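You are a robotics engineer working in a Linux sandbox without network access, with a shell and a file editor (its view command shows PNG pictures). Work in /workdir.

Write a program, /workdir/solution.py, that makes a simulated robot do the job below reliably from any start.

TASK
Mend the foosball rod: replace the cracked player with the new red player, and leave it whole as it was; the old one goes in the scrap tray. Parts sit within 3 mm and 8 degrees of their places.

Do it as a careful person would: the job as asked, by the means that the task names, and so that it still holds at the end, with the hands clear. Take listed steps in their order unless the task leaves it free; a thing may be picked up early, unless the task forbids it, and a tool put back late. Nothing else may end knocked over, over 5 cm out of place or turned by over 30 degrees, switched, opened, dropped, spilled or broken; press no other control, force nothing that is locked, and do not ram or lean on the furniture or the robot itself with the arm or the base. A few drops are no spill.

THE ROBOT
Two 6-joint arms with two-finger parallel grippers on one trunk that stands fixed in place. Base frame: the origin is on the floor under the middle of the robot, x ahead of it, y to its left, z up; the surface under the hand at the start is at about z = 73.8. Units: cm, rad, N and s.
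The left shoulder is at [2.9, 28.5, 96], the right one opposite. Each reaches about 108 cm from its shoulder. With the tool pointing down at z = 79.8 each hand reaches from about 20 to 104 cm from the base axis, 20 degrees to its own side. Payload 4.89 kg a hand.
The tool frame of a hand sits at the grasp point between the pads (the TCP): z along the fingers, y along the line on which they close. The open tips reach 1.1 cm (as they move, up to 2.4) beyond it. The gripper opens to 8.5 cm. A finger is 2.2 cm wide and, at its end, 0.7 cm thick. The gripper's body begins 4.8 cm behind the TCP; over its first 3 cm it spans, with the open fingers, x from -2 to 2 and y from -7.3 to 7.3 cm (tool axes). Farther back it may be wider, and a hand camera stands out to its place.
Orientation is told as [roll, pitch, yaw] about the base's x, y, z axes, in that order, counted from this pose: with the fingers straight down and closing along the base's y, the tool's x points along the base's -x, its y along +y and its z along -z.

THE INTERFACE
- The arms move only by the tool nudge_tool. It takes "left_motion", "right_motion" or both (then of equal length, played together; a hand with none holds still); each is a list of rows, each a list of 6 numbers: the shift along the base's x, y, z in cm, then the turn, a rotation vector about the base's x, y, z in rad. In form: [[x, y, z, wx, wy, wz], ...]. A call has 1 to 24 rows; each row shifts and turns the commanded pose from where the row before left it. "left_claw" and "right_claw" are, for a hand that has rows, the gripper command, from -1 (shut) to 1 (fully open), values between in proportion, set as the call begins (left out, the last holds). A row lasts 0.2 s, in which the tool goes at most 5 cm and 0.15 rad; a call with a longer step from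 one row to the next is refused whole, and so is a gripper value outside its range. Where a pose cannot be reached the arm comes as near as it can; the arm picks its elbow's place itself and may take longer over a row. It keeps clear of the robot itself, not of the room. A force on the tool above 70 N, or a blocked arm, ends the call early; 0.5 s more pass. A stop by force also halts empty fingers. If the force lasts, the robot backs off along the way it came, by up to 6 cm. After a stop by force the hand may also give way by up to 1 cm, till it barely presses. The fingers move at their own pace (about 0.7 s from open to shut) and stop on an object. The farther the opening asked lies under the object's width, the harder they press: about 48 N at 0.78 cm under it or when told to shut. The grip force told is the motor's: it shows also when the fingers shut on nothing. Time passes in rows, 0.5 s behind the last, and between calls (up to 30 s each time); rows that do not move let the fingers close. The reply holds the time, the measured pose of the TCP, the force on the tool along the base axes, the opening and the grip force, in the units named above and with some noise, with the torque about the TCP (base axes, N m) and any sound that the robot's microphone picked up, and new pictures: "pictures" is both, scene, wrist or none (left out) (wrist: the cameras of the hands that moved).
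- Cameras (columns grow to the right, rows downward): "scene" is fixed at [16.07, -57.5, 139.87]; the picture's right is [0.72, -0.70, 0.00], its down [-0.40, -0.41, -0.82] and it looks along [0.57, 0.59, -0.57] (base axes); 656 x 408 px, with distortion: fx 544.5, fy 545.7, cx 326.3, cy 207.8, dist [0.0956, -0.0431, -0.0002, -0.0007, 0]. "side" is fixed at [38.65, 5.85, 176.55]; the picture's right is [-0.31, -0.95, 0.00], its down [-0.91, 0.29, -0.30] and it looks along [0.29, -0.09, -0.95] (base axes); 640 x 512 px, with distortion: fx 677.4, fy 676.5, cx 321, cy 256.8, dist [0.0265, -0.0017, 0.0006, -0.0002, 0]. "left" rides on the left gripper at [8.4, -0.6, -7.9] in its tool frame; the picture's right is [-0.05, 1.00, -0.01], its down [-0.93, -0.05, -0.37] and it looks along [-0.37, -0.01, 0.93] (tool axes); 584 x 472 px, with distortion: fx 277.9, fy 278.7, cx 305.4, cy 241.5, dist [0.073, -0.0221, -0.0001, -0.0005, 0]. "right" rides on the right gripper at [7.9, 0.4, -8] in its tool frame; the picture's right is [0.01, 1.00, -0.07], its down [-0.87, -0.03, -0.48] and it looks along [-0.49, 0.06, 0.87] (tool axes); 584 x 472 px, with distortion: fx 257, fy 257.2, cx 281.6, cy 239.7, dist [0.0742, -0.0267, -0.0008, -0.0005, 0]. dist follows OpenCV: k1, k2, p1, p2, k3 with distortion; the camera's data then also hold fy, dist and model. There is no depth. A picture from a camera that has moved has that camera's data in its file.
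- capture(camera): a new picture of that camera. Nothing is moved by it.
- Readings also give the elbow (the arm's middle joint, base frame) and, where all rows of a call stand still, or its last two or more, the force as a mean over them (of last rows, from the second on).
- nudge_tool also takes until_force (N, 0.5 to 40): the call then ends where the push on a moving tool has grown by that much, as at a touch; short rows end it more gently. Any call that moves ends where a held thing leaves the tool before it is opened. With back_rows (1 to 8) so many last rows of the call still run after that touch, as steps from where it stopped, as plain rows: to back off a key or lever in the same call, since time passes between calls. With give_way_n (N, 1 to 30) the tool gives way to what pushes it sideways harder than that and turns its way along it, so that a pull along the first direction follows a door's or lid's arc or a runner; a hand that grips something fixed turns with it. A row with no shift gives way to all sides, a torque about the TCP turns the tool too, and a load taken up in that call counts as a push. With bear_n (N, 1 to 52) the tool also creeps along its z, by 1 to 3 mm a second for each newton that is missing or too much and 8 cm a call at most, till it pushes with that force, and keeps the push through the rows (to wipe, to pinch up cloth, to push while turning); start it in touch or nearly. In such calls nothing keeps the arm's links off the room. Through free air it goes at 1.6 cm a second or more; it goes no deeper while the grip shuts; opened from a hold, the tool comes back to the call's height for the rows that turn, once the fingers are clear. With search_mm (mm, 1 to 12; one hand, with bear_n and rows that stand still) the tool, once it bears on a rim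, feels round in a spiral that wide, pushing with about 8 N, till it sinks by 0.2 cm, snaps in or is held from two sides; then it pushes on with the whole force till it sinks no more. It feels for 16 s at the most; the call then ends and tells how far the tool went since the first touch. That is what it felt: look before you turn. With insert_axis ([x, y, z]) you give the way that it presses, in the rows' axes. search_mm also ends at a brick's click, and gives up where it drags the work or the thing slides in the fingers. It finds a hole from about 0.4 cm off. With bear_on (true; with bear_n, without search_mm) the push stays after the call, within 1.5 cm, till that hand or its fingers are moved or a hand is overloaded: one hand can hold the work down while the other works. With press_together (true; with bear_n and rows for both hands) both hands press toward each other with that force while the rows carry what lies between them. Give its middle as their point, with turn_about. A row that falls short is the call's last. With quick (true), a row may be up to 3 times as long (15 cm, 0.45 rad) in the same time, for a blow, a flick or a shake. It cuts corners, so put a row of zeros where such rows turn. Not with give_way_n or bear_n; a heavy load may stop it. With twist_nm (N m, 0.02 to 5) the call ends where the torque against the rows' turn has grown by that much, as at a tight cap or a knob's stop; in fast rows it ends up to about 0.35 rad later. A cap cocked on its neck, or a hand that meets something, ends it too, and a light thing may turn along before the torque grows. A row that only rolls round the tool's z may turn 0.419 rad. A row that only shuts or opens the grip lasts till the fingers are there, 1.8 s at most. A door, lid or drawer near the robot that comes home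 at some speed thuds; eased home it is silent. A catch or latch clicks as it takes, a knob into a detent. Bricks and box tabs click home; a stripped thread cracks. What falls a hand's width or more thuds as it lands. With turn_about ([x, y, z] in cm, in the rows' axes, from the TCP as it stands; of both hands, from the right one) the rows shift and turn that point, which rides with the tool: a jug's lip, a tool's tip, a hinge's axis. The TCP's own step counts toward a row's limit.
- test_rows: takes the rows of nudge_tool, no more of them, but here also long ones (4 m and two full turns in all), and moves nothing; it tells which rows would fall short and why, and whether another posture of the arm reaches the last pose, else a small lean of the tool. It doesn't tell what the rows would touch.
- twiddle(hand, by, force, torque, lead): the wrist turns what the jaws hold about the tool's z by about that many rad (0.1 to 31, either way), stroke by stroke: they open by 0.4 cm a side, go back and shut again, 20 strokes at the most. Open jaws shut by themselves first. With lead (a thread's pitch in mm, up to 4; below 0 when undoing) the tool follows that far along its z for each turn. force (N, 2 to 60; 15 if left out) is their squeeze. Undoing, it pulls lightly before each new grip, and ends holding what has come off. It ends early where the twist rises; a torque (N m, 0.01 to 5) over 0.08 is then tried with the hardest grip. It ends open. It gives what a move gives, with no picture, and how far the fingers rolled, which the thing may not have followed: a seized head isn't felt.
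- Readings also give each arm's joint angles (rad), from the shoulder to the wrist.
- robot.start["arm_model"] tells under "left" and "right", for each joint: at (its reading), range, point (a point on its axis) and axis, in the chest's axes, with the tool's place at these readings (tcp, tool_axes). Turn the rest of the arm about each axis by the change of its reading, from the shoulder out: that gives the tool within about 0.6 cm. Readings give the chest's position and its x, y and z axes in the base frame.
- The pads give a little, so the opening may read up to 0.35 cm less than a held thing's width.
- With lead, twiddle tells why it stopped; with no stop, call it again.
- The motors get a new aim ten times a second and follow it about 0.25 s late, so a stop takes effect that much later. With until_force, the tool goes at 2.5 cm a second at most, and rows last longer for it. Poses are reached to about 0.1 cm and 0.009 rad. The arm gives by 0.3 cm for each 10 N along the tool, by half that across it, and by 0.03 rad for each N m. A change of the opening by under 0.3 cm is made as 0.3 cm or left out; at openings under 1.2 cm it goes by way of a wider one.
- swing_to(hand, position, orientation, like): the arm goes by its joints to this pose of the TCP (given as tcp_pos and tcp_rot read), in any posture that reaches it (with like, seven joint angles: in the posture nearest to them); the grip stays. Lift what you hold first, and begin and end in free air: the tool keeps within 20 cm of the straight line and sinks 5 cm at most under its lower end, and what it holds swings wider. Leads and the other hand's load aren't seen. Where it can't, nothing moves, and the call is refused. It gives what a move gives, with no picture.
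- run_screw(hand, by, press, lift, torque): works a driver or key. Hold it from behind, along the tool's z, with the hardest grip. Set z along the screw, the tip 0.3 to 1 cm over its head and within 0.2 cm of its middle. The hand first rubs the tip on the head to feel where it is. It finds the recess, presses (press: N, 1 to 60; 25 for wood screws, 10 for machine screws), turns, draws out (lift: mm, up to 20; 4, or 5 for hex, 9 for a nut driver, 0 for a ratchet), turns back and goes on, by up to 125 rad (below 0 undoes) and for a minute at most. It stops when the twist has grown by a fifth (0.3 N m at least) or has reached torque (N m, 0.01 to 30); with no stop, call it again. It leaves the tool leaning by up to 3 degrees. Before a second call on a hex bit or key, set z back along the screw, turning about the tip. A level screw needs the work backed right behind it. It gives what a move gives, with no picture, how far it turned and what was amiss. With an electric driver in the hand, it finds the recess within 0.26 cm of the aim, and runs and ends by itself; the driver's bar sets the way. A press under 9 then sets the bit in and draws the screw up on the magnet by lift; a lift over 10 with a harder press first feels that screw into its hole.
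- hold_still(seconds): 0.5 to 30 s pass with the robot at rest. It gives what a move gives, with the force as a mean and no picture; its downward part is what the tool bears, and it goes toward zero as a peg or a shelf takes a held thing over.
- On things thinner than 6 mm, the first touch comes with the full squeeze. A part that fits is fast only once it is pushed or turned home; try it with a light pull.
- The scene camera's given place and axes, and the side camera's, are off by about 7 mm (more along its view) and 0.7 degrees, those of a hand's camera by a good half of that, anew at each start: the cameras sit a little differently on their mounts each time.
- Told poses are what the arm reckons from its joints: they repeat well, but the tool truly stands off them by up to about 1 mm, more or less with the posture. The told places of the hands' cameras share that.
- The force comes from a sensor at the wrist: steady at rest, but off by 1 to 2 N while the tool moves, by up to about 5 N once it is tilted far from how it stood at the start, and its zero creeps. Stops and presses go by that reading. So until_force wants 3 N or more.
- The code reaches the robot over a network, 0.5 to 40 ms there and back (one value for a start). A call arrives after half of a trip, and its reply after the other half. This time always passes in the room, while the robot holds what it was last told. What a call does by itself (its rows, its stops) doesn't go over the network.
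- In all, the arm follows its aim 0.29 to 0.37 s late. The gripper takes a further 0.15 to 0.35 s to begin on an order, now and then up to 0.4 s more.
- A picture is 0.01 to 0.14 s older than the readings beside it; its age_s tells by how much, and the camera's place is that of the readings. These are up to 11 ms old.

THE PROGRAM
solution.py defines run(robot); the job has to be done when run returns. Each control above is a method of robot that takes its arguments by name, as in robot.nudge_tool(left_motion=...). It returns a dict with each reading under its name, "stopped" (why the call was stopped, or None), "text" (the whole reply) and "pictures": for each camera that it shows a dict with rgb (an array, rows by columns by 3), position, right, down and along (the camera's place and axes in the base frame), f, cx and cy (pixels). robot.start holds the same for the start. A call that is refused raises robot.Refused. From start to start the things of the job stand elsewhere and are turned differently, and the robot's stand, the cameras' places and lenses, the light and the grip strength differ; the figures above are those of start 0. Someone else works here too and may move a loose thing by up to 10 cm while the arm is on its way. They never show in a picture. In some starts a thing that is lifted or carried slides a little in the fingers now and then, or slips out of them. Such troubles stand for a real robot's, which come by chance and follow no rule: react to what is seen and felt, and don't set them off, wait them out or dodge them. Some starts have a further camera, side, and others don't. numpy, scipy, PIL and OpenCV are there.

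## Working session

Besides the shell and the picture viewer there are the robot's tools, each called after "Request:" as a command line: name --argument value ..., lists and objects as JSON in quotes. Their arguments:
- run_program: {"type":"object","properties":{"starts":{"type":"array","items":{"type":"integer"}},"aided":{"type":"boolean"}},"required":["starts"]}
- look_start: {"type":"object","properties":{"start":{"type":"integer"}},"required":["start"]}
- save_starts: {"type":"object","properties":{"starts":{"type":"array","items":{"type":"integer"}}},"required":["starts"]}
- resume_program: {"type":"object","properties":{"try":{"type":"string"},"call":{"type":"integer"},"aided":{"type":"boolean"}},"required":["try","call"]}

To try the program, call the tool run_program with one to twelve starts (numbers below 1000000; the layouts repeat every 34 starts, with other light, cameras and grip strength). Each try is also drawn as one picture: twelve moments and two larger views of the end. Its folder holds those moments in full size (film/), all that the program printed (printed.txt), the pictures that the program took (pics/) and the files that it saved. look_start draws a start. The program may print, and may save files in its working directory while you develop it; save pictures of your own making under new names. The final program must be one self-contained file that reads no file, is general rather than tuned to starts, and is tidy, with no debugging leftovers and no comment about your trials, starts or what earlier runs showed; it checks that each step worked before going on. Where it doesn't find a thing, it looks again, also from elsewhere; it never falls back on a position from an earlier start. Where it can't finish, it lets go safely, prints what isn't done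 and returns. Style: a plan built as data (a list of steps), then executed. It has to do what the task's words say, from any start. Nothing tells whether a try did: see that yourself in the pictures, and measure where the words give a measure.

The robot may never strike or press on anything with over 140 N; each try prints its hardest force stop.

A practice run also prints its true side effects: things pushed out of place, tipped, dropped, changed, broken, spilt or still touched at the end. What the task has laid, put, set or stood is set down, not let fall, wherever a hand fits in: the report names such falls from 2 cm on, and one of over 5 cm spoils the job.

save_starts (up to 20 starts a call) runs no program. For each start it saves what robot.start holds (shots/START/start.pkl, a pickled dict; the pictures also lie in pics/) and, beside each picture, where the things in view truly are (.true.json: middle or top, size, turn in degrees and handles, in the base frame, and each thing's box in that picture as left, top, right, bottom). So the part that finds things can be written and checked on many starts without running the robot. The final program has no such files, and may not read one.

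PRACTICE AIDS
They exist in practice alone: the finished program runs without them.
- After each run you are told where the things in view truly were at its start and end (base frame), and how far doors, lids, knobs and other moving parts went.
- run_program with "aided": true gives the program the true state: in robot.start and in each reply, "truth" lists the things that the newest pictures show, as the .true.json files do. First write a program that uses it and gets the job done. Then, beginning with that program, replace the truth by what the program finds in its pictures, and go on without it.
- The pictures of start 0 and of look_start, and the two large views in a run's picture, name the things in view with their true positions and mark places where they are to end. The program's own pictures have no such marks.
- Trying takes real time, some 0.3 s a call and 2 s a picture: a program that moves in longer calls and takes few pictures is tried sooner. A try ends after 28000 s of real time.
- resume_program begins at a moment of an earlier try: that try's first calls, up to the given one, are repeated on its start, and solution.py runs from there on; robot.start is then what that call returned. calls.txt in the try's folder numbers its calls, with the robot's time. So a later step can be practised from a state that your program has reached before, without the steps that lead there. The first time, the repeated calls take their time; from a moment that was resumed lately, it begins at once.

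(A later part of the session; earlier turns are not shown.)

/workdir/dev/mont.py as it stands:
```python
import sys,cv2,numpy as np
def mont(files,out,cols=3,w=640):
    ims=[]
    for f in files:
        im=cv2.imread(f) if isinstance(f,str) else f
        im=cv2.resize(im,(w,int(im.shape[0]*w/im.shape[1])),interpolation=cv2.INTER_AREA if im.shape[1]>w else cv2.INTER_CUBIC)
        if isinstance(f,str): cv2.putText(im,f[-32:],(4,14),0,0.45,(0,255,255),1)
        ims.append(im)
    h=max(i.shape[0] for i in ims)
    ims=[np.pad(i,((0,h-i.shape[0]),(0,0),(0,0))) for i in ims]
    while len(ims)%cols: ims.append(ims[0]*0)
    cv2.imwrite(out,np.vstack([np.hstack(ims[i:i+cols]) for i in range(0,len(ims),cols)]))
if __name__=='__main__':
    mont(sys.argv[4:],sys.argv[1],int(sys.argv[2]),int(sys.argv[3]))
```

View /workdir/v/m1.jpg

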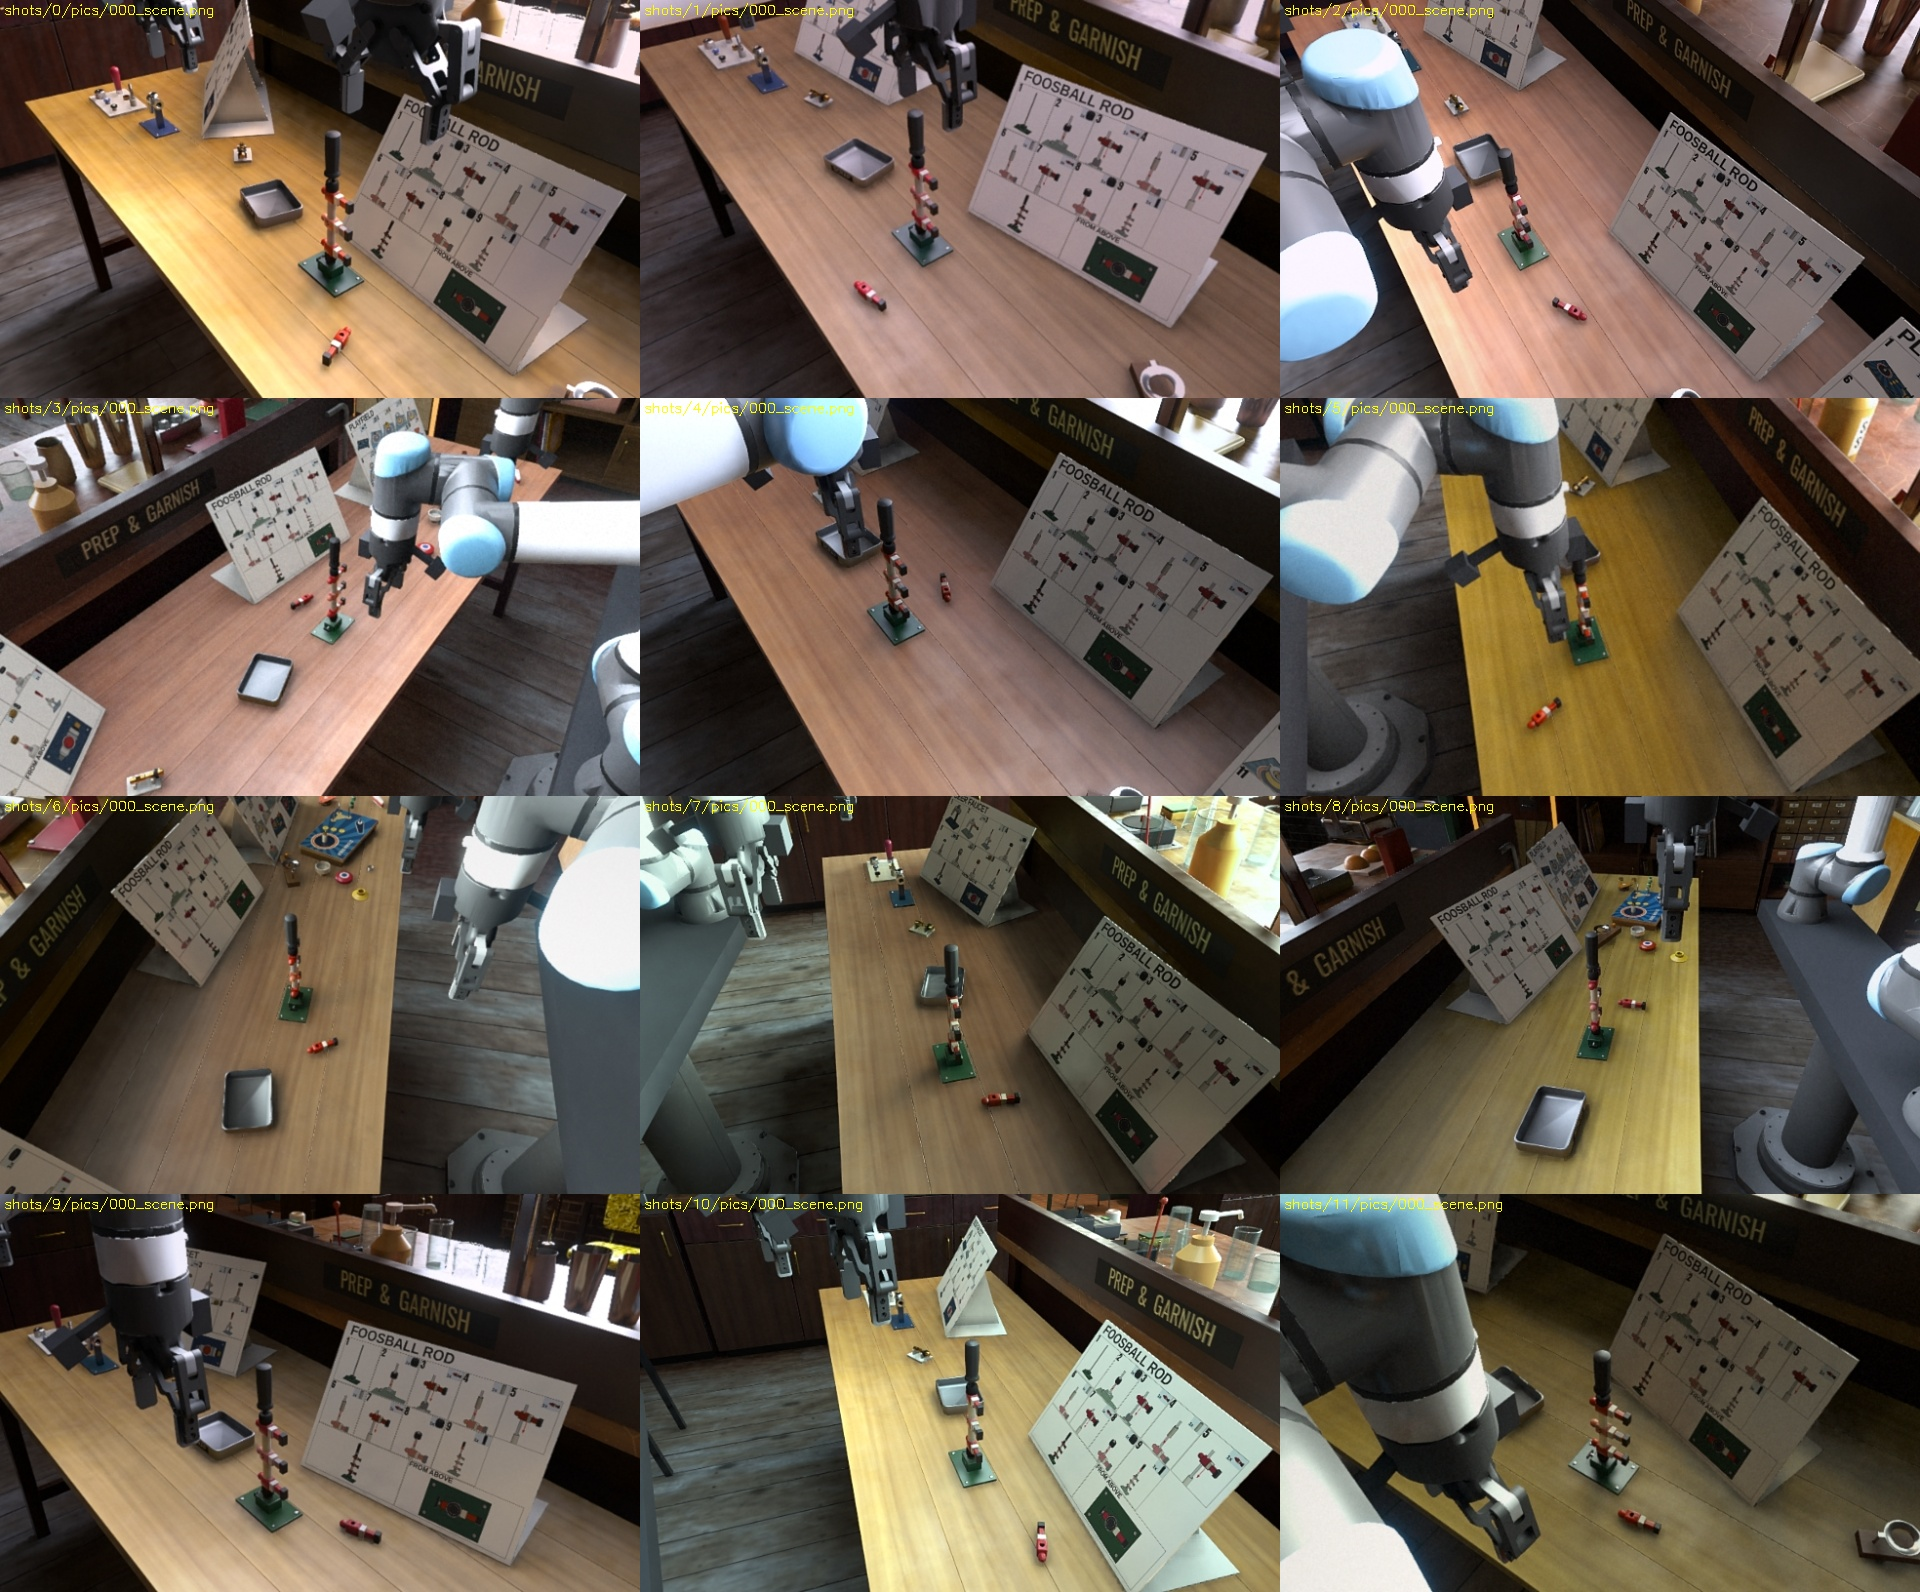

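View /workdir/v/a.png

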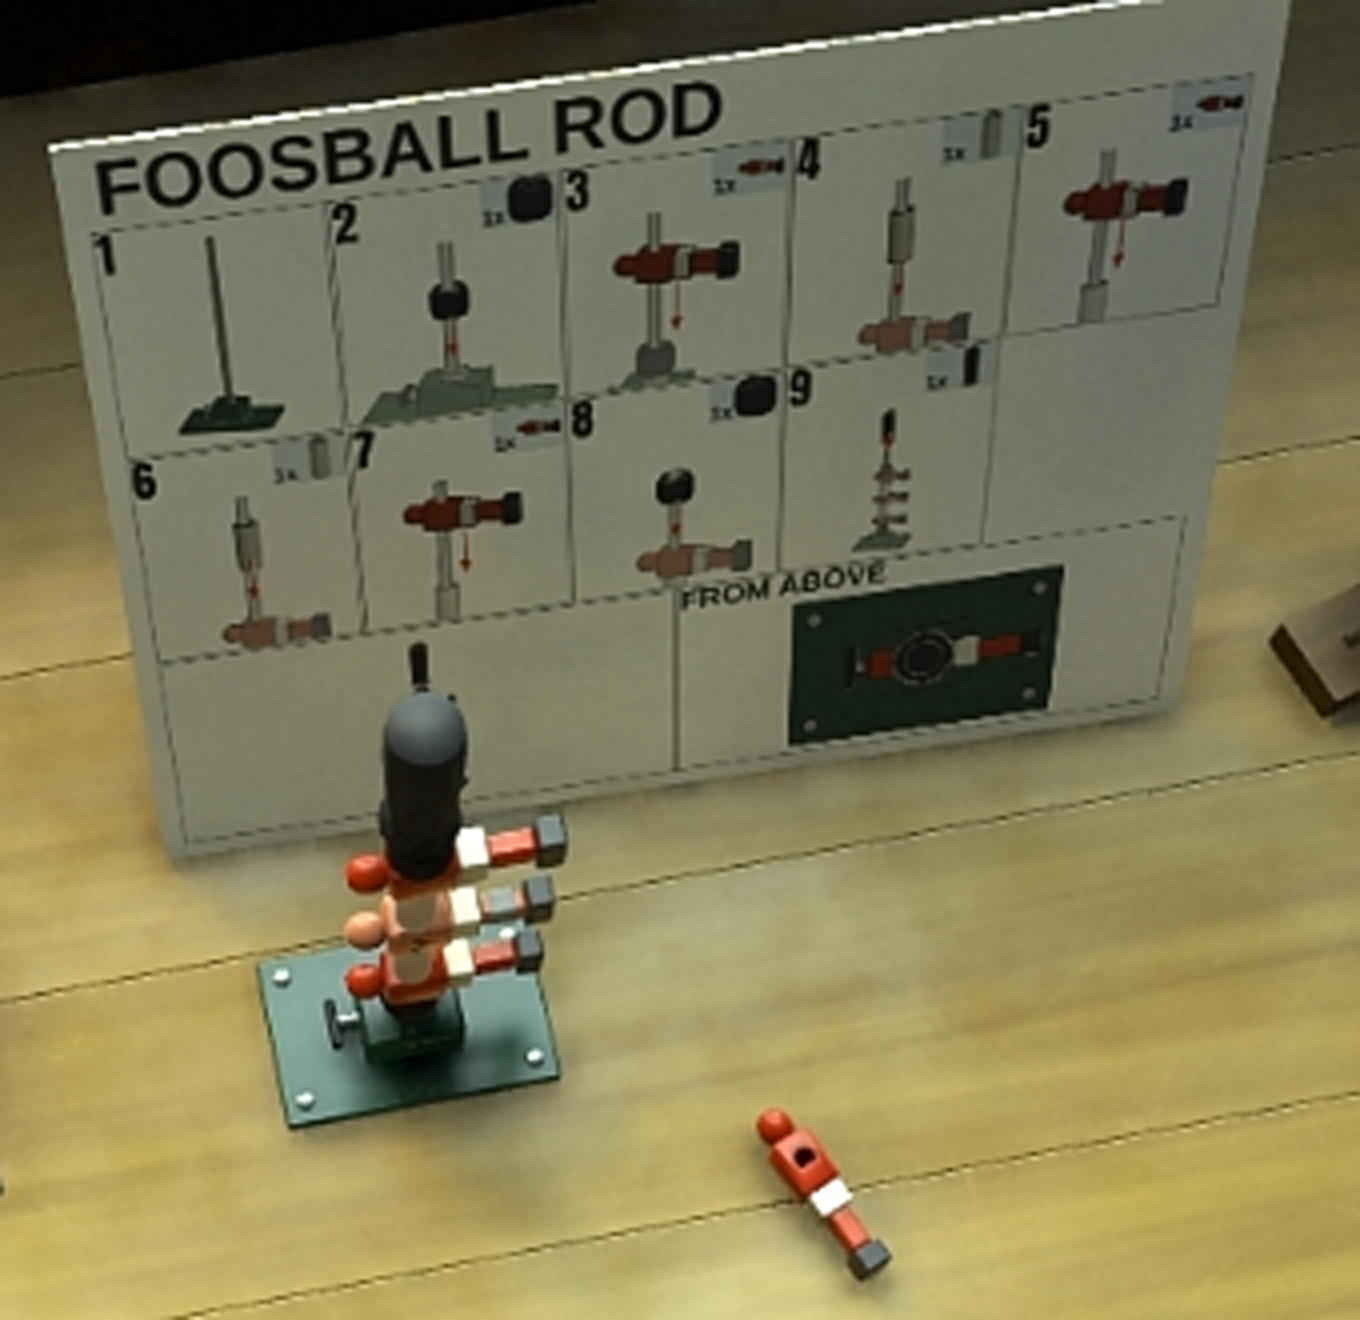

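```bash
cd /workdir; cat > dev/ls.py <<'E'
import json,pickle,glob
import numpy as np
def things(s):
    th={}
    for f in glob.glob(f'shots/{s}/pics/000_*.true.json'):
        for t in json.load(open(f))['things']:
            if 'centre' in t: th[(t['name'],tuple(t['centre']))]=t
    return sorted(th.values(),key=lambda t:t['centre'][2])
if __name__=='__main__':
  for s in range(34):
    th=things(s)
    d=pickle.load(open(f'shots/{s}/start.pkl','rb'))
    g=[t for t in th if t['name']=='black rod grip'][0]
    p=[t for t in th if t['name']=='red player'][0]
    c=[t for t in th if t['name']=='cracked player'][0]
    tr=[t for t in th if t['name']=='scrap tray']
    G=np.array(g['centre'])
    print(s,len(d['pictures']),'rod',G[:2],g['yaw'],'tbl',p['foot_top_z'][0],'crk',round(c['centre'][2]-p['foot_top_z'][0],1),c['yaw'],'new',(p['centre']-G)[:2].round(1),p['yaw'],p['tilt'],p['size'][1],'tray',[((t['centre']-G)[:2].round(1).tolist(),t['yaw']) for t in tr],'L',np.round(d['left_tcp_pos']),'R',np.round(d['right_tcp_pos']), np.round(d['left_tcp_rot'],1))
E
python3 dev/ls.py
```

```text
0 4 rod [69.5 -5.9] -97.0 tbl 73.8 crk 11.7 -97.0 new [-11.6 -12.9] -166.0 0 1.7 tray [([5.8, 23.7], -108.0)] L [ 57.  17. 112.] R [ 52. -30. 119.] [0. 0. 0.]
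1 4 rod [ 67.5 -13.7] -90.0 tbl 73.7 crk 11.8 -90.0 new [-14.6  -6. ] -79.0 0 1.7 tray [([1.5, 27.2], -76.0)] L [ 53.  18. 111.] R [ 60. -30. 115.] [-0. -0.  0.]
2 4 rod [76.  -8.8] -94.0 tbl 74.8 crk 11.8 -94.0 new [ -0.8 -19.1] 113.0 0 1.7 tray [] L [ 52.  21. 111.] R [ 57. -30. 114.] [ 0.  0. -0.]
3 4 rod [74.9 25.8] -94.0 tbl 74.3 crk 11.8 -94.0 new [12.  -3.7] 70.0 0 1.7 tray [([4.5, 24.3], -75.0)] L [ 54.  45. 110.] R [ 47.   1. 110.] [0. 0. 0.]
4 4 rod [65.5  6.8] -79.0 tbl 74.5 crk 11.7 -79.0 new [12.2  3.7] 75.0 0 1.7 tray [] L [ 45.  33. 119.] R [ 55. -10. 113.] [0. 0. 0.]
5 4 rod [ 68.7 -33.5] -94.0 tbl 73.8 crk 11.8 -94.0 new [-12.5 -13.6] 24.0 0 1.7 tray [([5.0, 25.6], -81.0)] L [ 47.  -4. 110.] R [ 59. -53. 111.] [0. 0. 0.]
6 4 rod [76.1 -9.9] -86.0 tbl 74.4 crk 11.7 -86.0 new [-9.4 11.2] -145.0 0 1.7 tray [] L [ 46.  11. 118.] R [ 55. -25. 111.] [ 0.  0. -0.]
7 4 rod [ 72.7 -17.2] -80.0 tbl 74.7 crk 11.7 -80.0 new [  8.5 -11.5] 3.0 0 1.7 tray [] L [ 54.  16. 117.] R [ 48. -29. 118.] [0. 0. 0.]
8 4 rod [68.7 19.6] -95.0 tbl 73.7 crk 11.8 -95.0 new [ -7.8 -14.6] 170.0 0 1.7 tray [] L [ 55.  46. 119.] R [ 47.  -6. 113.] [ 0.  0. -0.]
9 4 rod [ 73.4 -37.2] -89.0 tbl 73.2 crk 11.7 -89.0 new [  8.1 -15. ] -69.0 0 1.7 tray [] L [ 47.  -2. 116.] R [ 49. -54. 111.] [0. 0. 0.]
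10 4 rod [ 72.  -14.6] -104.0 tbl 74.7 crk 11.8 -104.0 new [ -0.6 -23.2] 52.0 0 1.7 tray [] L [ 47.   8. 116.] R [ 50. -25. 119.] [0. 0. 0.]
11 4 rod [ 82.2 -20.9] -83.0 tbl 74.6 crk 11.8 -83.0 new [ -4.5 -11.8] -74.0 0 1.7 tray [] L [ 47.   5. 112.] R [ 51. -34. 117.] [0. 0. 0.]
12 4 rod [ 83.9 -20.1] -129.0 tbl 73.4 crk 11.7 -129.0 new [-7.2  5.1] 4.0 0 1.7 tray [] L [ 46.  10. 119.] R [ 65. -36. 109.] [0. 0. 0.]
13 4 rod [73.9 -3.7] -84.0 tbl 74.4 crk 11.8 -84.0 new [ 17.6 -15.9] 91.0 0 1.7 tray [] L [ 58.  22. 116.] R [ 50. -26. 117.] [0. 0. 0.]
14 4 rod [ 73.4 -20.6] -80.0 tbl 74.7 crk 11.8 -80.0 new [11.4  3.5] 124.0 0 1.7 tray [] L [ 46.  10. 116.] R [ 55. -45. 113.] [0. 0. 0.]
15 4 rod [ 71.  -23.4] -80.0 tbl 73.6 crk 11.8 -80.0 new [ 10.4 -21.2] -170.0 0 1.7 tray [] L [ 39.   3. 119.] R [ 45. -33. 119.] [0. 0. 0.]
16 4 rod [ 80.2 -17.4] -85.0 tbl 73.8 crk 11.7 -85.0 new [-13.7 -11.2] -88.0 0 1.7 tray [] L [ 47.   8. 117.] R [ 56. -36. 116.] [0. 0. 0.]
17 4 rod [70.7 12.6] -88.0 tbl 74.3 crk 11.8 -88.0 new [-10.3  -9.7] 169.0 0 1.7 tray [] L [ 53.  41. 120.] R [ 55. -13. 116.] [ 0. -0.  0.]
18 4 rod [83.7 18.7] -59.0 tbl 73.7 crk 11.7 -59.0 new [8.2 8.3] -50.0 0 1.7 tray [([-9.7, 26.1], -58.0)] L [ 54.  42. 110.] R [ 55.  -8. 110.] [0. 0. 0.]
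19 4 rod [ 71.7 -15. ] -76.0 tbl 74.8 crk 11.7 -76.0 new [ 1.3 -8.9] 24.0 0 1.7 tray [] L [ 46.  12. 121.] R [ 56. -33. 113.] [0. 0. 0.]
20 4 rod [ 69.2 -37.9] -99.0 tbl 73.8 crk 11.7 -99.0 new [ -5.4 -17.3] -1.0 0 1.7 tray [] L [ 47.  -0. 116.] R [ 44. -46. 119.] [ 0. -0.  0.]
21 4 rod [78.6 20.9] -95.0 tbl 73.9 crk 11.8 -95.0 new [-11.8   5.1] -2.0 0 1.7 tray [] L [ 54.  45. 113.] R [ 47.  -8. 114.] [0. 0. 0.]
22 4 rod [ 86.9 -12.9] -88.0 tbl 74.4 crk 11.7 -88.0 new [-9.7 -4.9] -29.0 0 1.7 tray [] L [ 55.  12. 114.] R [ 55. -35. 117.] [0. 0. 0.]
23 4 rod [ 69.4 -29.3] -84.0 tbl 73.6 crk 11.8 -84.0 new [-8.7 -6.2] -113.0 0 1.7 tray [] L [ 39.   3. 118.] R [ 54. -44. 110.] [-0.  0.  0.]
24 4 rod [71.2 27.3] -85.0 tbl 74.8 crk 11.7 -85.0 new [  6.7 -11.1] -132.0 0 1.7 tray [] L [ 37.  47. 119.] R [ 47.  -3. 113.] [-0.  0.  0.]
25 4 rod [70.1 31.4] -94.0 tbl 73.8 crk 11.8 -94.0 new [ -9.3 -13.7] -6.0 0 1.7 tray [] L [ 54.  54. 114.] R [ 47.   3. 112.] [-0.  0.  0.]
26 4 rod [ 67.1 -18.2] -86.0 tbl 73.5 crk 11.7 -86.0 new [6.7 3.7] 65.0 0 1.7 tray [([-9.9, 2.7], -78.0)] L [ 47.   5. 113.] R [ 54. -46. 117.] [0. 0. 0.]
27 4 rod [79.8 -4.2] -104.0 tbl 73.2 crk 11.8 -104.0 new [ -3.5 -15.1] -148.0 0 1.7 tray [] L [ 59.  30. 117.] R [ 51. -22. 118.] [0. 0. 0.]
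28 4 rod [ 76.5 -20.6] -93.0 tbl 73.7 crk 11.7 -93.0 new [ 7.  -8.2] -87.0 0 1.7 tray [] L [ 55.  11. 113.] R [ 47. -31. 116.] [0. 0. 0.]
29 4 rod [ 64.4 -17.4] -92.0 tbl 74.6 crk 11.7 -92.0 new [  1.9 -15.4] -25.0 0 1.7 tray [([3.1, 24.3], -78.0)] L [ 47.   5. 114.] R [ 54. -46. 120.] [-0.  0.  0.]
30 4 rod [69.3 -6.2] -96.0 tbl 73.5 crk 11.8 -96.0 new [ -8.2 -11. ] -19.0 0 1.7 tray [] L [ 53.  18. 119.] R [ 56. -33. 115.] [0. 0. 0.]
31 4 rod [ 81.6 -14.7] -76.0 tbl 73.3 crk 11.8 -76.0 new [  6.9 -19. ] -35.0 0 1.7 tray [] L [ 47.   9. 119.] R [ 54. -40. 115.] [ 0.  0. -0.]
32 4 rod [ 79.  -13.2] -90.0 tbl 73.5 crk 11.8 -90.0 new [ -0.3 -20. ] -139.0 0 1.7 tray [] L [ 53.  17. 118.] R [ 53. -29. 117.] [ 0.  0. -0.]
33 4 rod [75.6 13.6] -97.0 tbl 74.6 crk 11.8 -97.0 new [  8.8 -20.1] -1.0 0 1.7 tray [] L [ 50.  33. 111.] R [ 54. -15. 112.] [ 0.  0. -0.]
```

```bash
cd /workdir; python3 -c "
import pickle,numpy as np
np.set_printoptions(suppress=True)
for s in range(0,34,2):
    d=pickle.load(open(f'shots/{s}/start.pkl','rb'))
    o=[]
    for h in ['left','right']:
        p=d['pictures'][h]
        o+=[(p['position']-d[h+'_tcp_pos']).round(1),p['along'].round(2),p['f'],p['rgb'].shape[:2]]
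    print(s,*o)
"
python3 dev/mont.py v/m1.jpg 4 480 $(for s in 2 4 6 7 9 13 17 22 25 28 30 33; do echo shots/$s/pics/000_side.png; done)
```

```text
0 [-8.3 -0.6  7.9] [ 0.37 -0.01 -0.93] 277.9 (472, 584) [-7.9  0.4  8. ] [ 0.49  0.06 -0.87] 257.0 (472, 584)
2 [-8.4 -0.1  8.2] [ 0.42 -0.01 -0.91] 258.2 (472, 584) [-8.  -0.4  8.3] [ 0.43 -0.04 -0.9 ] 227.9 (472, 584)
4 [-7.9 -0.1  7.9] [ 0.36  0.04 -0.93] 255.7 (472, 584) [-8.5  0.6  8. ] [ 0.39 -0.03 -0.92] 271.5 (472, 584)
6 [-7.9 -0.1  7.9] [ 0.44 -0.01 -0.9 ] 314.9 (472, 584) [-7.6  0.   8.1] [ 0.39 -0.04 -0.92] 252.7 (472, 584)
8 [-7.7  0.1  8.3] [ 0.37  0.04 -0.93] 227.9 (472, 584) [-8.   0.2  8. ] [ 0.37  0.02 -0.93] 249.2 (472, 584)
10 [-7.7 -0.   8.1] [ 0.37 -0.01 -0.93] 267.8 (472, 584) [-8.  -0.1  8.3] [ 0.47  0.02 -0.88] 264.7 (472, 584)
12 [-8.5  0.1  8.2] [ 0.4  -0.04 -0.92] 270.3 (472, 584) [-8.  -0.1  8.4] [ 0.42 -0.01 -0.91] 242.2 (472, 584)
14 [-7.8 -0.5  8.3] [ 0.4  -0.   -0.92] 291.4 (472, 584) [-7.7 -0.1  7.9] [ 0.49  0.02 -0.87] 240.6 (472, 584)
16 [-7.9  0.4  7.8] [ 0.5  -0.03 -0.87] 288.7 (472, 584) [-8.  -0.2  8.2] [ 0.39 -0.04 -0.92] 285.2 (472, 584)
18 [-7.7 -0.5  8.3] [ 0.47  0.02 -0.88] 243.7 (472, 584) [-8.2 -0.4  8.4] [ 0.49  0.06 -0.87] 275.9 (472, 584)
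20 [-7.8 -0.6  8.4] [ 0.44 -0.   -0.9 ] 258.0 (472, 584) [-7.7 -0.4  7.9] [ 0.39 -0.03 -0.92] 249.4 (472, 584)
22 [-8.1 -0.2  7.9] [ 0.4   0.02 -0.92] 289.4 (472, 584) [-8.5  0.6  8.4] [ 0.48 -0.03 -0.88] 277.1 (472, 584)
24 [-8.5  0.1  8.4] [ 0.38  0.04 -0.92] 249.4 (472, 584) [-7.7 -0.1  8.3] [ 0.39 -0.06 -0.92] 283.6 (472, 584)
26 [-7.5 -0.2  8.1] [ 0.37  0.07 -0.93] 260.4 (472, 584) [-8.2  0.6  8.2] [ 0.48 -0.05 -0.87] 229.9 (472, 584)
28 [-7.6 -0.3  8. ] [ 0.42 -0.03 -0.91] 271.9 (472, 584) [-8.6  0.   8.2] [ 0.5   0.07 -0.86] 266.3 (472, 584)
30 [-7.8  0.5  8.3] [ 0.45  0.02 -0.9 ] 227.1 (472, 584) [-8.   0.4  8.2] [ 0.45 -0.05 -0.89] 271.3 (472, 584)
32 [-7.7  0.2  8.3] [ 0.41 -0.06 -0.91] 300.0 (472, 584) [-8.4  0.3  8.4] [ 0.36  0.01 -0.93] 231.6 (472, 584)
```

View /workdir/v/m1.jpg

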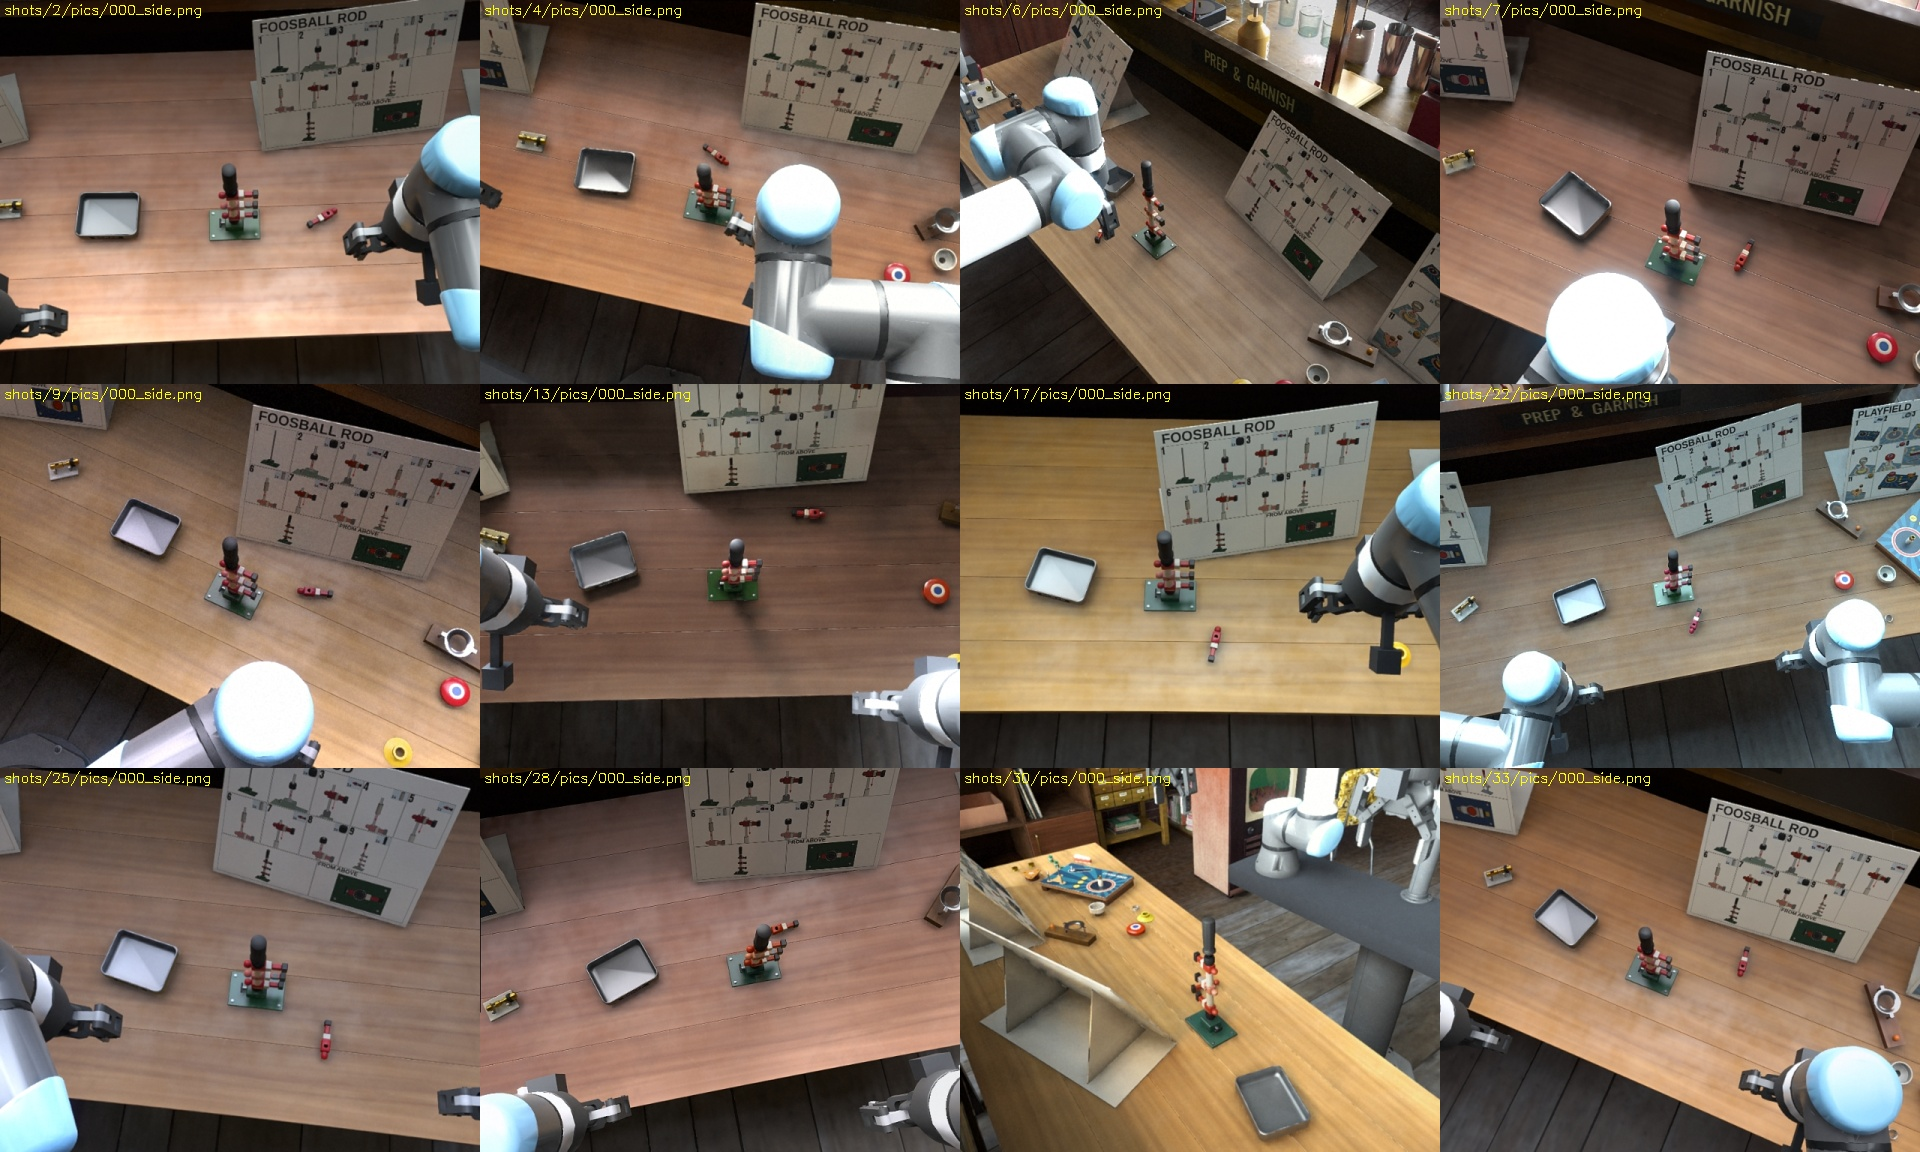

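```bash
cd /workdir; python3 dev/mont.py v/m1.jpg 4 480 $(for c in side scene right; do for s in 26 12 18 19; do echo shots/$s/pics/000_$c.png; done; done); cat shots/2/pics/000_side.true.json | python3 -c "
import json,sys
for t in json.load(sys.stdin)['things']: print(t)"; python3 - <<'E'
import json,glob,numpy as np
for s in range(34):
    th=[t for f in glob.glob(f'shots/{s}/pics/000_*.true.json') for t in json.load(open(f))['things']]
    g=[t for t in th if t['name']=='black rod grip'][0]
    o={(t['name'],tuple((np.array(t['top'])-g['centre'])[:2].round(1).tolist()),t['yaw'],tuple(t['size'])) for t in th if 'top' in t}
    print(s,o)
E
```

```text
{'name': 'rubber bumper', 'centre': [76.0, -8.8, 79.1], 'size': [2.2, 2.3, 1.8], 'yaw': -94.0, 'tilt': 0, 'foot_top_z': [78.2, 80.0], 'box': [305, 294, 319, 299]}
{'name': 'red player', 'centre': [75.9, -10.1, 81.0], 'size': [7.5, 1.7, 2.0], 'yaw': -94.0, 'tilt': 0, 'foot_top_z': [80.0, 82.0], 'box': [296, 280, 344, 294]}
{'name': 'white spacer', 'centre': [76.0, -8.8, 83.8], 'size': [1.4, 1.5, 3.6], 'yaw': -94.0, 'tilt': 0, 'foot_top_z': [82.0, 85.6], 'box': [306, 281, 316, 289]}
{'name': 'red player', 'centre': [75.2, -27.9, 75.8], 'size': [7.5, 1.7, 2.0], 'yaw': 113.0, 'tilt': 0, 'foot_top_z': [74.8, 76.8], 'box': [408, 277, 450, 305]}
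{'name': 'white spacer', 'centre': [76.0, -8.8, 89.4], 'size': [1.4, 1.5, 3.6], 'yaw': -94.0, 'tilt': 0, 'foot_top_z': [87.6, 91.2], 'box': [305, 268, 315, 277]}
{'name': 'red player', 'centre': [75.9, -10.1, 92.2], 'size': [7.5, 1.7, 2.0], 'yaw': -94.0, 'tilt': 0, 'foot_top_z': [91.2, 93.2], 'box': [291, 253, 345, 268]}
{'name': 'rubber bumper', 'centre': [76.0, -8.8, 94.1], 'size': [2.2, 2.3, 1.8], 'yaw': -94.0, 'tilt': 0, 'foot_top_z': [93.2, 95.0], 'box': [300, 253, 316, 264]}
{'name': 'black rod grip', 'centre': [76.0, -8.8, 100.0], 'size': [2.6, 2.7, 7.5], 'yaw': -94.0, 'tilt': 0, 'foot_top_z': [96.2, 103.7], 'box': [296, 218, 317, 258]}
{'name': 'cracked player', 'centre': [75.9, -10.1, 86.6], 'size': [7.5, 1.7, 2.0], 'yaw': -94.0, 'tilt': 0, 'foot_top_z': [85.6, 87.6], 'box': [293, 267, 344, 282]}
{'name': 'scrap tray', 'top': [80.9, 17.9, 75.2], 'size': [12.4, 9.4], 'yaw': -96.0}
0 {('scrap tray', (5.8, 23.7), -108.0, (12.4, 9.4))}
1 {('scrap tray', (1.5, 27.2), -76.0, (12.4, 9.4))}
2 {('scrap tray', (4.9, 26.7), -96.0, (12.4, 9.4))}
3 {('scrap tray', (4.5, 24.3), -75.0, (12.4, 9.4))}
4 {('scrap tray', (-2.0, 25.6), -73.0, (12.4, 9.4))}
5 {('scrap tray', (5.0, 25.6), -81.0, (12.4, 9.4))}
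6 {('scrap tray', (2.7, 27.9), -72.0, (12.4, 9.4))}
7 {('scrap tray', (-1.1, 24.7), -97.0, (12.4, 9.4))}
8 {('scrap tray', (5.5, 22.8), -97.0, (12.4, 9.4))}
9 {('scrap tray', (4.5, 23.9), -88.0, (12.4, 9.4))}
10 {('scrap tray', (10.6, 22.9), -109.0, (12.4, 9.4))}
11 {('scrap tray', (-1.1, 24.7), -93.0, (12.4, 9.4))}
12 {('scrap tray', (19.1, 20.3), -123.0, (12.4, 9.4))}
13 {('scrap tray', (2.9, 28.5), -67.0, (12.4, 9.4))}
14 {('scrap tray', (-2.1, 27.9), -86.0, (12.4, 9.4))}
15 {('scrap tray', (-0.1, 29.2), -91.0, (12.4, 9.4))}
16 {('scrap tray', (1.6, 24.2), -66.0, (12.4, 9.4))}
17 {('scrap tray', (2.9, 23.2), -103.0, (12.4, 9.4))}
18 {('scrap tray', (-9.7, 26.1), -58.0, (12.4, 9.4))}
19 {('scrap tray', (-1.0, 24.1), -76.0, (12.4, 9.4))}
20 {('scrap tray', (8.1, 26.1), -117.0, (12.4, 9.4))}
21 {('scrap tray', (6.4, 28.1), -76.0, (12.4, 9.4))}
22 {('scrap tray', (0.5, 26.7), -76.0, (12.4, 9.4))}
23 {('scrap tray', (2.3, 27.9), -103.0, (12.4, 9.4))}
24 {('scrap tray', (-0.3, 25.7), -95.0, (12.4, 9.4))}
25 {('scrap tray', (4.8, 23.4), -107.0, (12.4, 9.4))}
26 {('scrap tray', (-9.9, 2.7), -78.0, (12.4, 9.4))}
27 {('scrap tray', (8.5, 23.0), -86.0, (12.4, 9.4))}
28 {('scrap tray', (5.6, 27.8), -74.0, (12.4, 9.4))}
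29 {('scrap tray', (3.1, 24.3), -78.0, (12.4, 9.4))}
30 {('scrap tray', (5.5, 22.9), -113.0, (12.4, 9.4))}
31 {('scrap tray', (-0.2, 24.1), -79.0, (12.4, 9.4))}
32 {('scrap tray', (2.0, 26.1), -102.0, (12.4, 9.4))}
33 {('scrap tray', (7.5, 23.9), -112.0, (12.4, 9.4))}
```

View /workdir/v/m1.jpg

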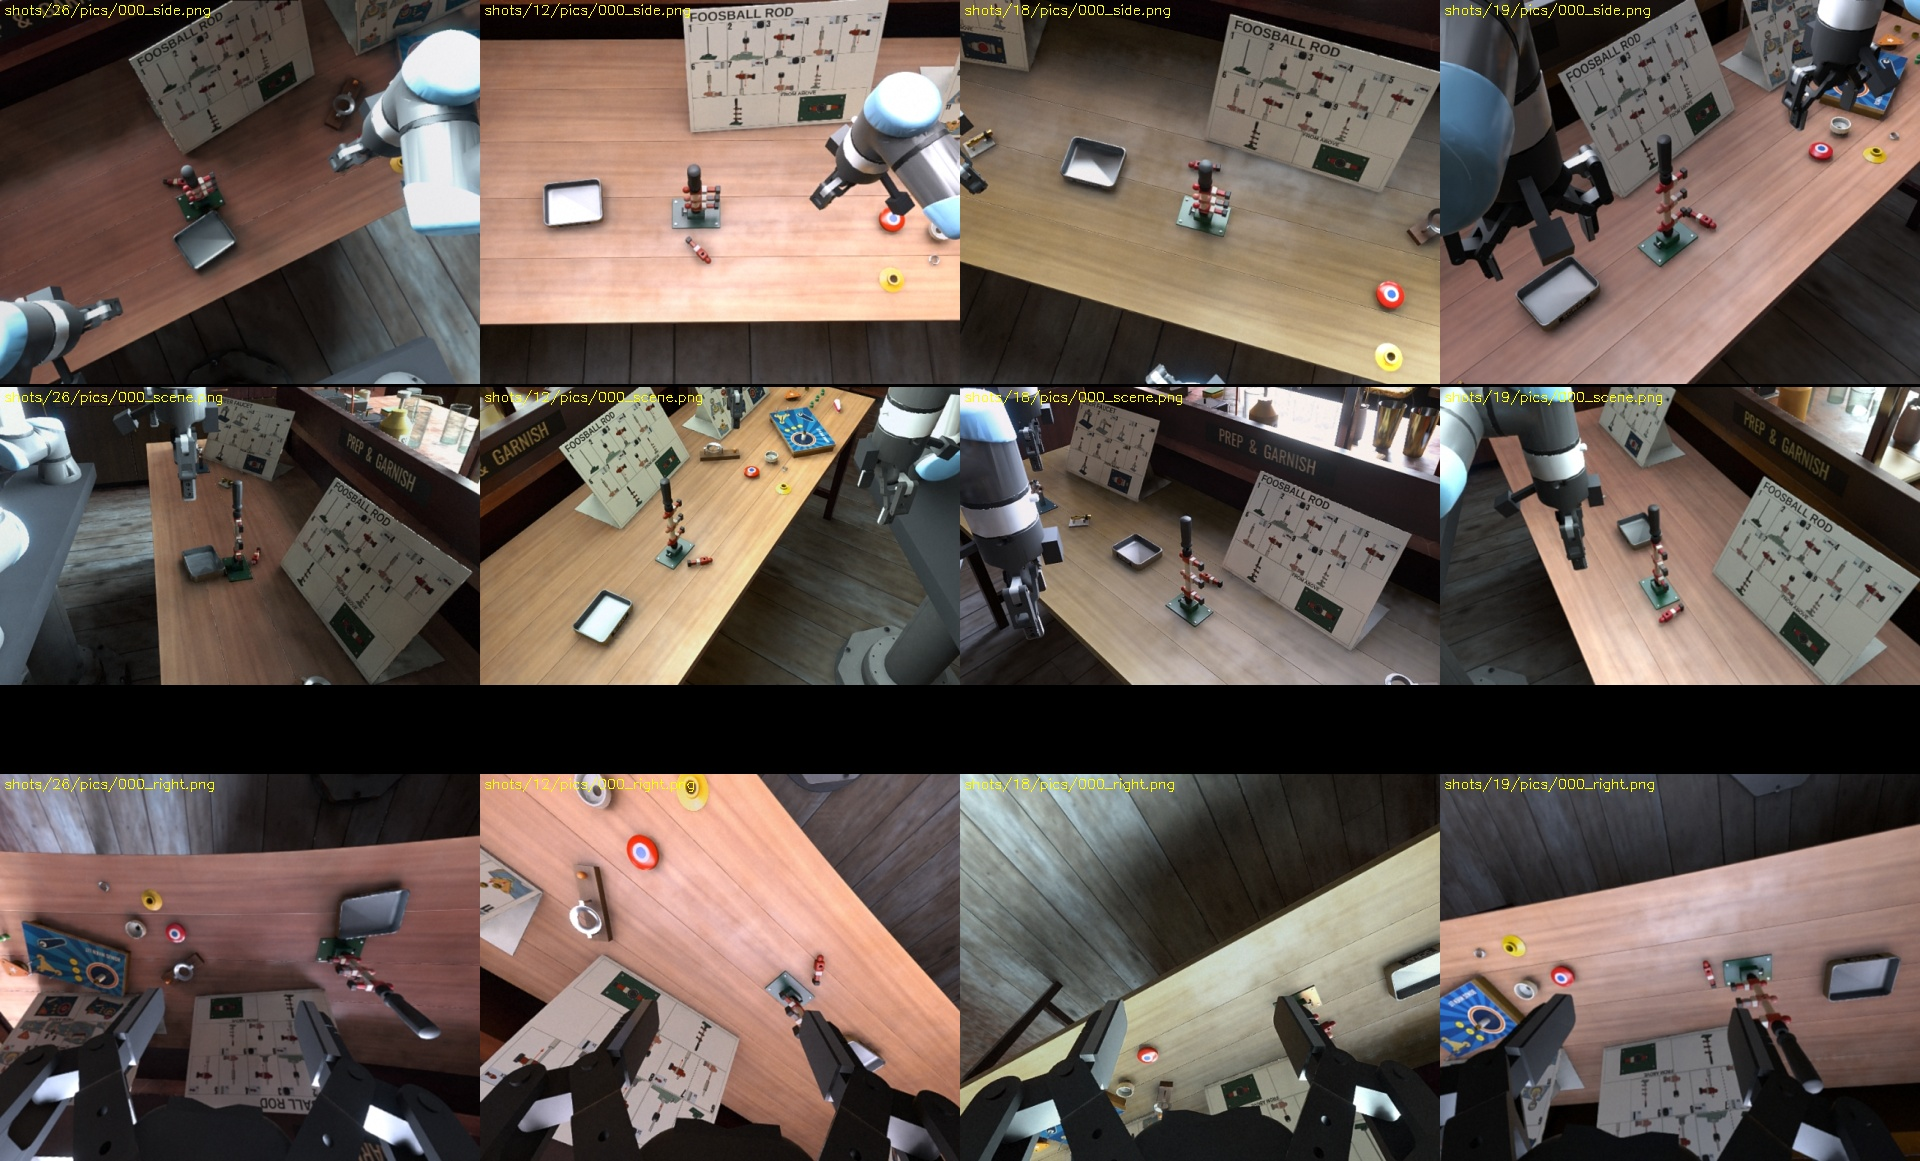

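```bash
cd /workdir; cat > dev/lib0.py <<'E'
import numpy as np, cv2, pickle, time
from scipy.spatial.transform import Rotation as Rot
np.set_printoptions(precision=3,suppress=True,linewidth=200)
R0=np.diag([-1.,1,-1])
UP=np.array([0,0,1.])
def ori(az,tilt,flip=False):
    """fingers point toward azimuth az, tilted from straight down; camera behind/below unless flip"""
    R=Rot.from_euler('z',az).as_matrix()@Rot.from_euler('y',-tilt).as_matrix()@R0
    return R@np.diag([-1.,-1,1]) if flip else R
class Bot:
    def __init__(s,robot):
        s.r=robot; s.last=robot.start; s.cmd={}; s.pics=[]
        for h in('left','right'): s.cmd[h]=s.pose(h)
    def pose(s,h):
        return np.array(s.last[h+'_tcp_pos']),Rot.from_euler('xyz',s.last[h+'_tcp_rot']).as_matrix()@R0
    def rep(s,h,tag=''):
        l=s.last;p,R=s.pose(h)
        extra=[x for x in l['text'].split('\n') if not x.startswith(('left_','right_','t:','chest'))]
        print(tag,'t',l['t'],'p',p,'err',p-s.cmd[h][0],'rerr',Rot.from_matrix(R@s.cmd[h][1].T).as_rotvec(),'F',l[h+'_contact_force'],'T',l[h+'_ft_torque'],'gap',l[h+'_finger_gap'],l[h+'_finger_force'],l['stopped'] or '',extra or '')
    def move(s,h,p=None,R=None,step=4.,claw=None,tag='',still=0,**kw):
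        p0,Ra=s.cmd[h]
        p=p0 if p is None else np.array(p,float); R=Ra if R is None else R
        w=Rot.from_matrix(R@Ra.T).as_rotvec()
        n=max(1,int(np.ceil(max(np.linalg.norm(p-p0)/step,np.linalg.norm(w)/0.14))))
        rows=[list(np.r_[p-p0,w]/n)]*n+[[0.]*6]*still
        while rows:
            a={h+'_motion':[[float(x) for x in r] for r in rows[:24]]}; rows=rows[24:]
            if claw is not None: a[h+'_claw']=claw
            s.last=s.r.nudge_tool(**a,**kw)
            if s.last['stopped']: break
        s.cmd[h]=(p,R)
        if tag or s.last['stopped']: s.rep(h,tag)
        if s.last['stopped'] or 'bear_n' in kw or 'give_way_n' in kw: s.cmd[h]=s.pose(h)
        return s.last
    def by(s,h,d,**kw): return s.move(h,s.cmd[h][0]+np.array(d),**kw)
    def grip(s,h,gap,tag='grip'):
        return s.move(h,claw=float(np.clip(gap/4.25-1,-1,1)),still=3,tag=tag)
    def pic(s,c,name):
        r=s.r.capture(camera=c); p=dict(r['pictures'][c]); p['name']=name;p['cam']=c
        if c in s.cmd: p['tcp']=s.pose(c); p['gap']=s.last[c+'_finger_gap']
        p['truth']=r.get('truth'); s.pics.append(p); return p
    def save(s): pickle.dump(s.pics,open('pics.pkl','wb'))
def find(truth,name):
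    return sorted([t for t in truth if t['name']==name and 'centre' in t],key=lambda t:t['centre'][2])
E
cat > dev/e1.py <<'E'
def run(robot):
    b=Bot(robot); T=robot.start['truth']; h='right'
    import os; print(os.getcwd(), os.listdir('.'))
    g=find(T,'black rod grip')[0]; new=find(T,'red player')[0]
    z0=new['foot_top_z'][0]; rod=np.array([*g['centre'][:2],z0]); yaw=np.radians(g['yaw'])
    P=np.array(new['centre'])
    try:
        b.move('left',[45,35,112],tag='left away')
        b.move(h,P+[4,0,20],ori(0,0),tag='over'); b.pic(h,'new20')
        b.move(h,P+[4,0,4],tag='near'); b.pic(h,'new4')
        b.move(h,P+[-1,-1,5],ori(np.radians(-70),np.radians(30)),tag='near'); b.pic(h,'newside')
        b.by(h,[0,0,10]); b.move(h,P+[0,-8,6],ori(0,0),claw=-1,still=3,tag='shut'); b.pic(h,'shut')
        b.by(h,[0,0,-6],step=0.3,until_force=4,tag='touch'); b.move(h,still=3,tag='still')
        b.by(h,[0,0,1],tag='up1')
        b.by(h,[0,0,36],claw=1,tag='up')
        b.move(h,rod+[0,0,36],ori(yaw+np.pi,0),tag='above'); b.pic(h,'above')
        b.move(h,rod+[0,0,27.3],step=2,tag='down',claw=0.2); b.pic(h,'around')
        b.grip(h,0); b.pic(h,'held')
        for i in range(8): b.by(h,[0,0,.25],still=2,tag='pull')
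        for i in range(6): b.by(h,[0,0,1],step=.5,still=2,tag='pull')
        b.by(h,[0,0,3],tag='off'); b.pic('scene','off')
        b.by(h,[-10,-25,0],tag='away')
        h='left'
        b.move(h,rod+[-6,6,32],ori(-.8,.5),tag='look'); b.pic(h,'rod1')
        b.move(h,rod+[-1,1,27],ori(-.8,.6),tag='look'); b.pic(h,'rod2')
        b.move(h,rod+[0,0,34],ori(-.8,.0))
        b.move(h,rod+[4,-4,28],ori(-.8,.0),tag='look'); b.pic(h,'rod3')
        b.move(h,rod+[-8,0,34],ori(0,.6))
        b.move(h,rod+[-5,0,14],ori(0,.8),tag='look'); b.pic(h,'rod4')
        b.move(h,rod+[-6,0,6],ori(0,.6),tag='look'); b.pic(h,'rod5')
    finally: b.save()
E
cat dev/lib0.py dev/e1.py > solution.py
```

```text
(no output)
```

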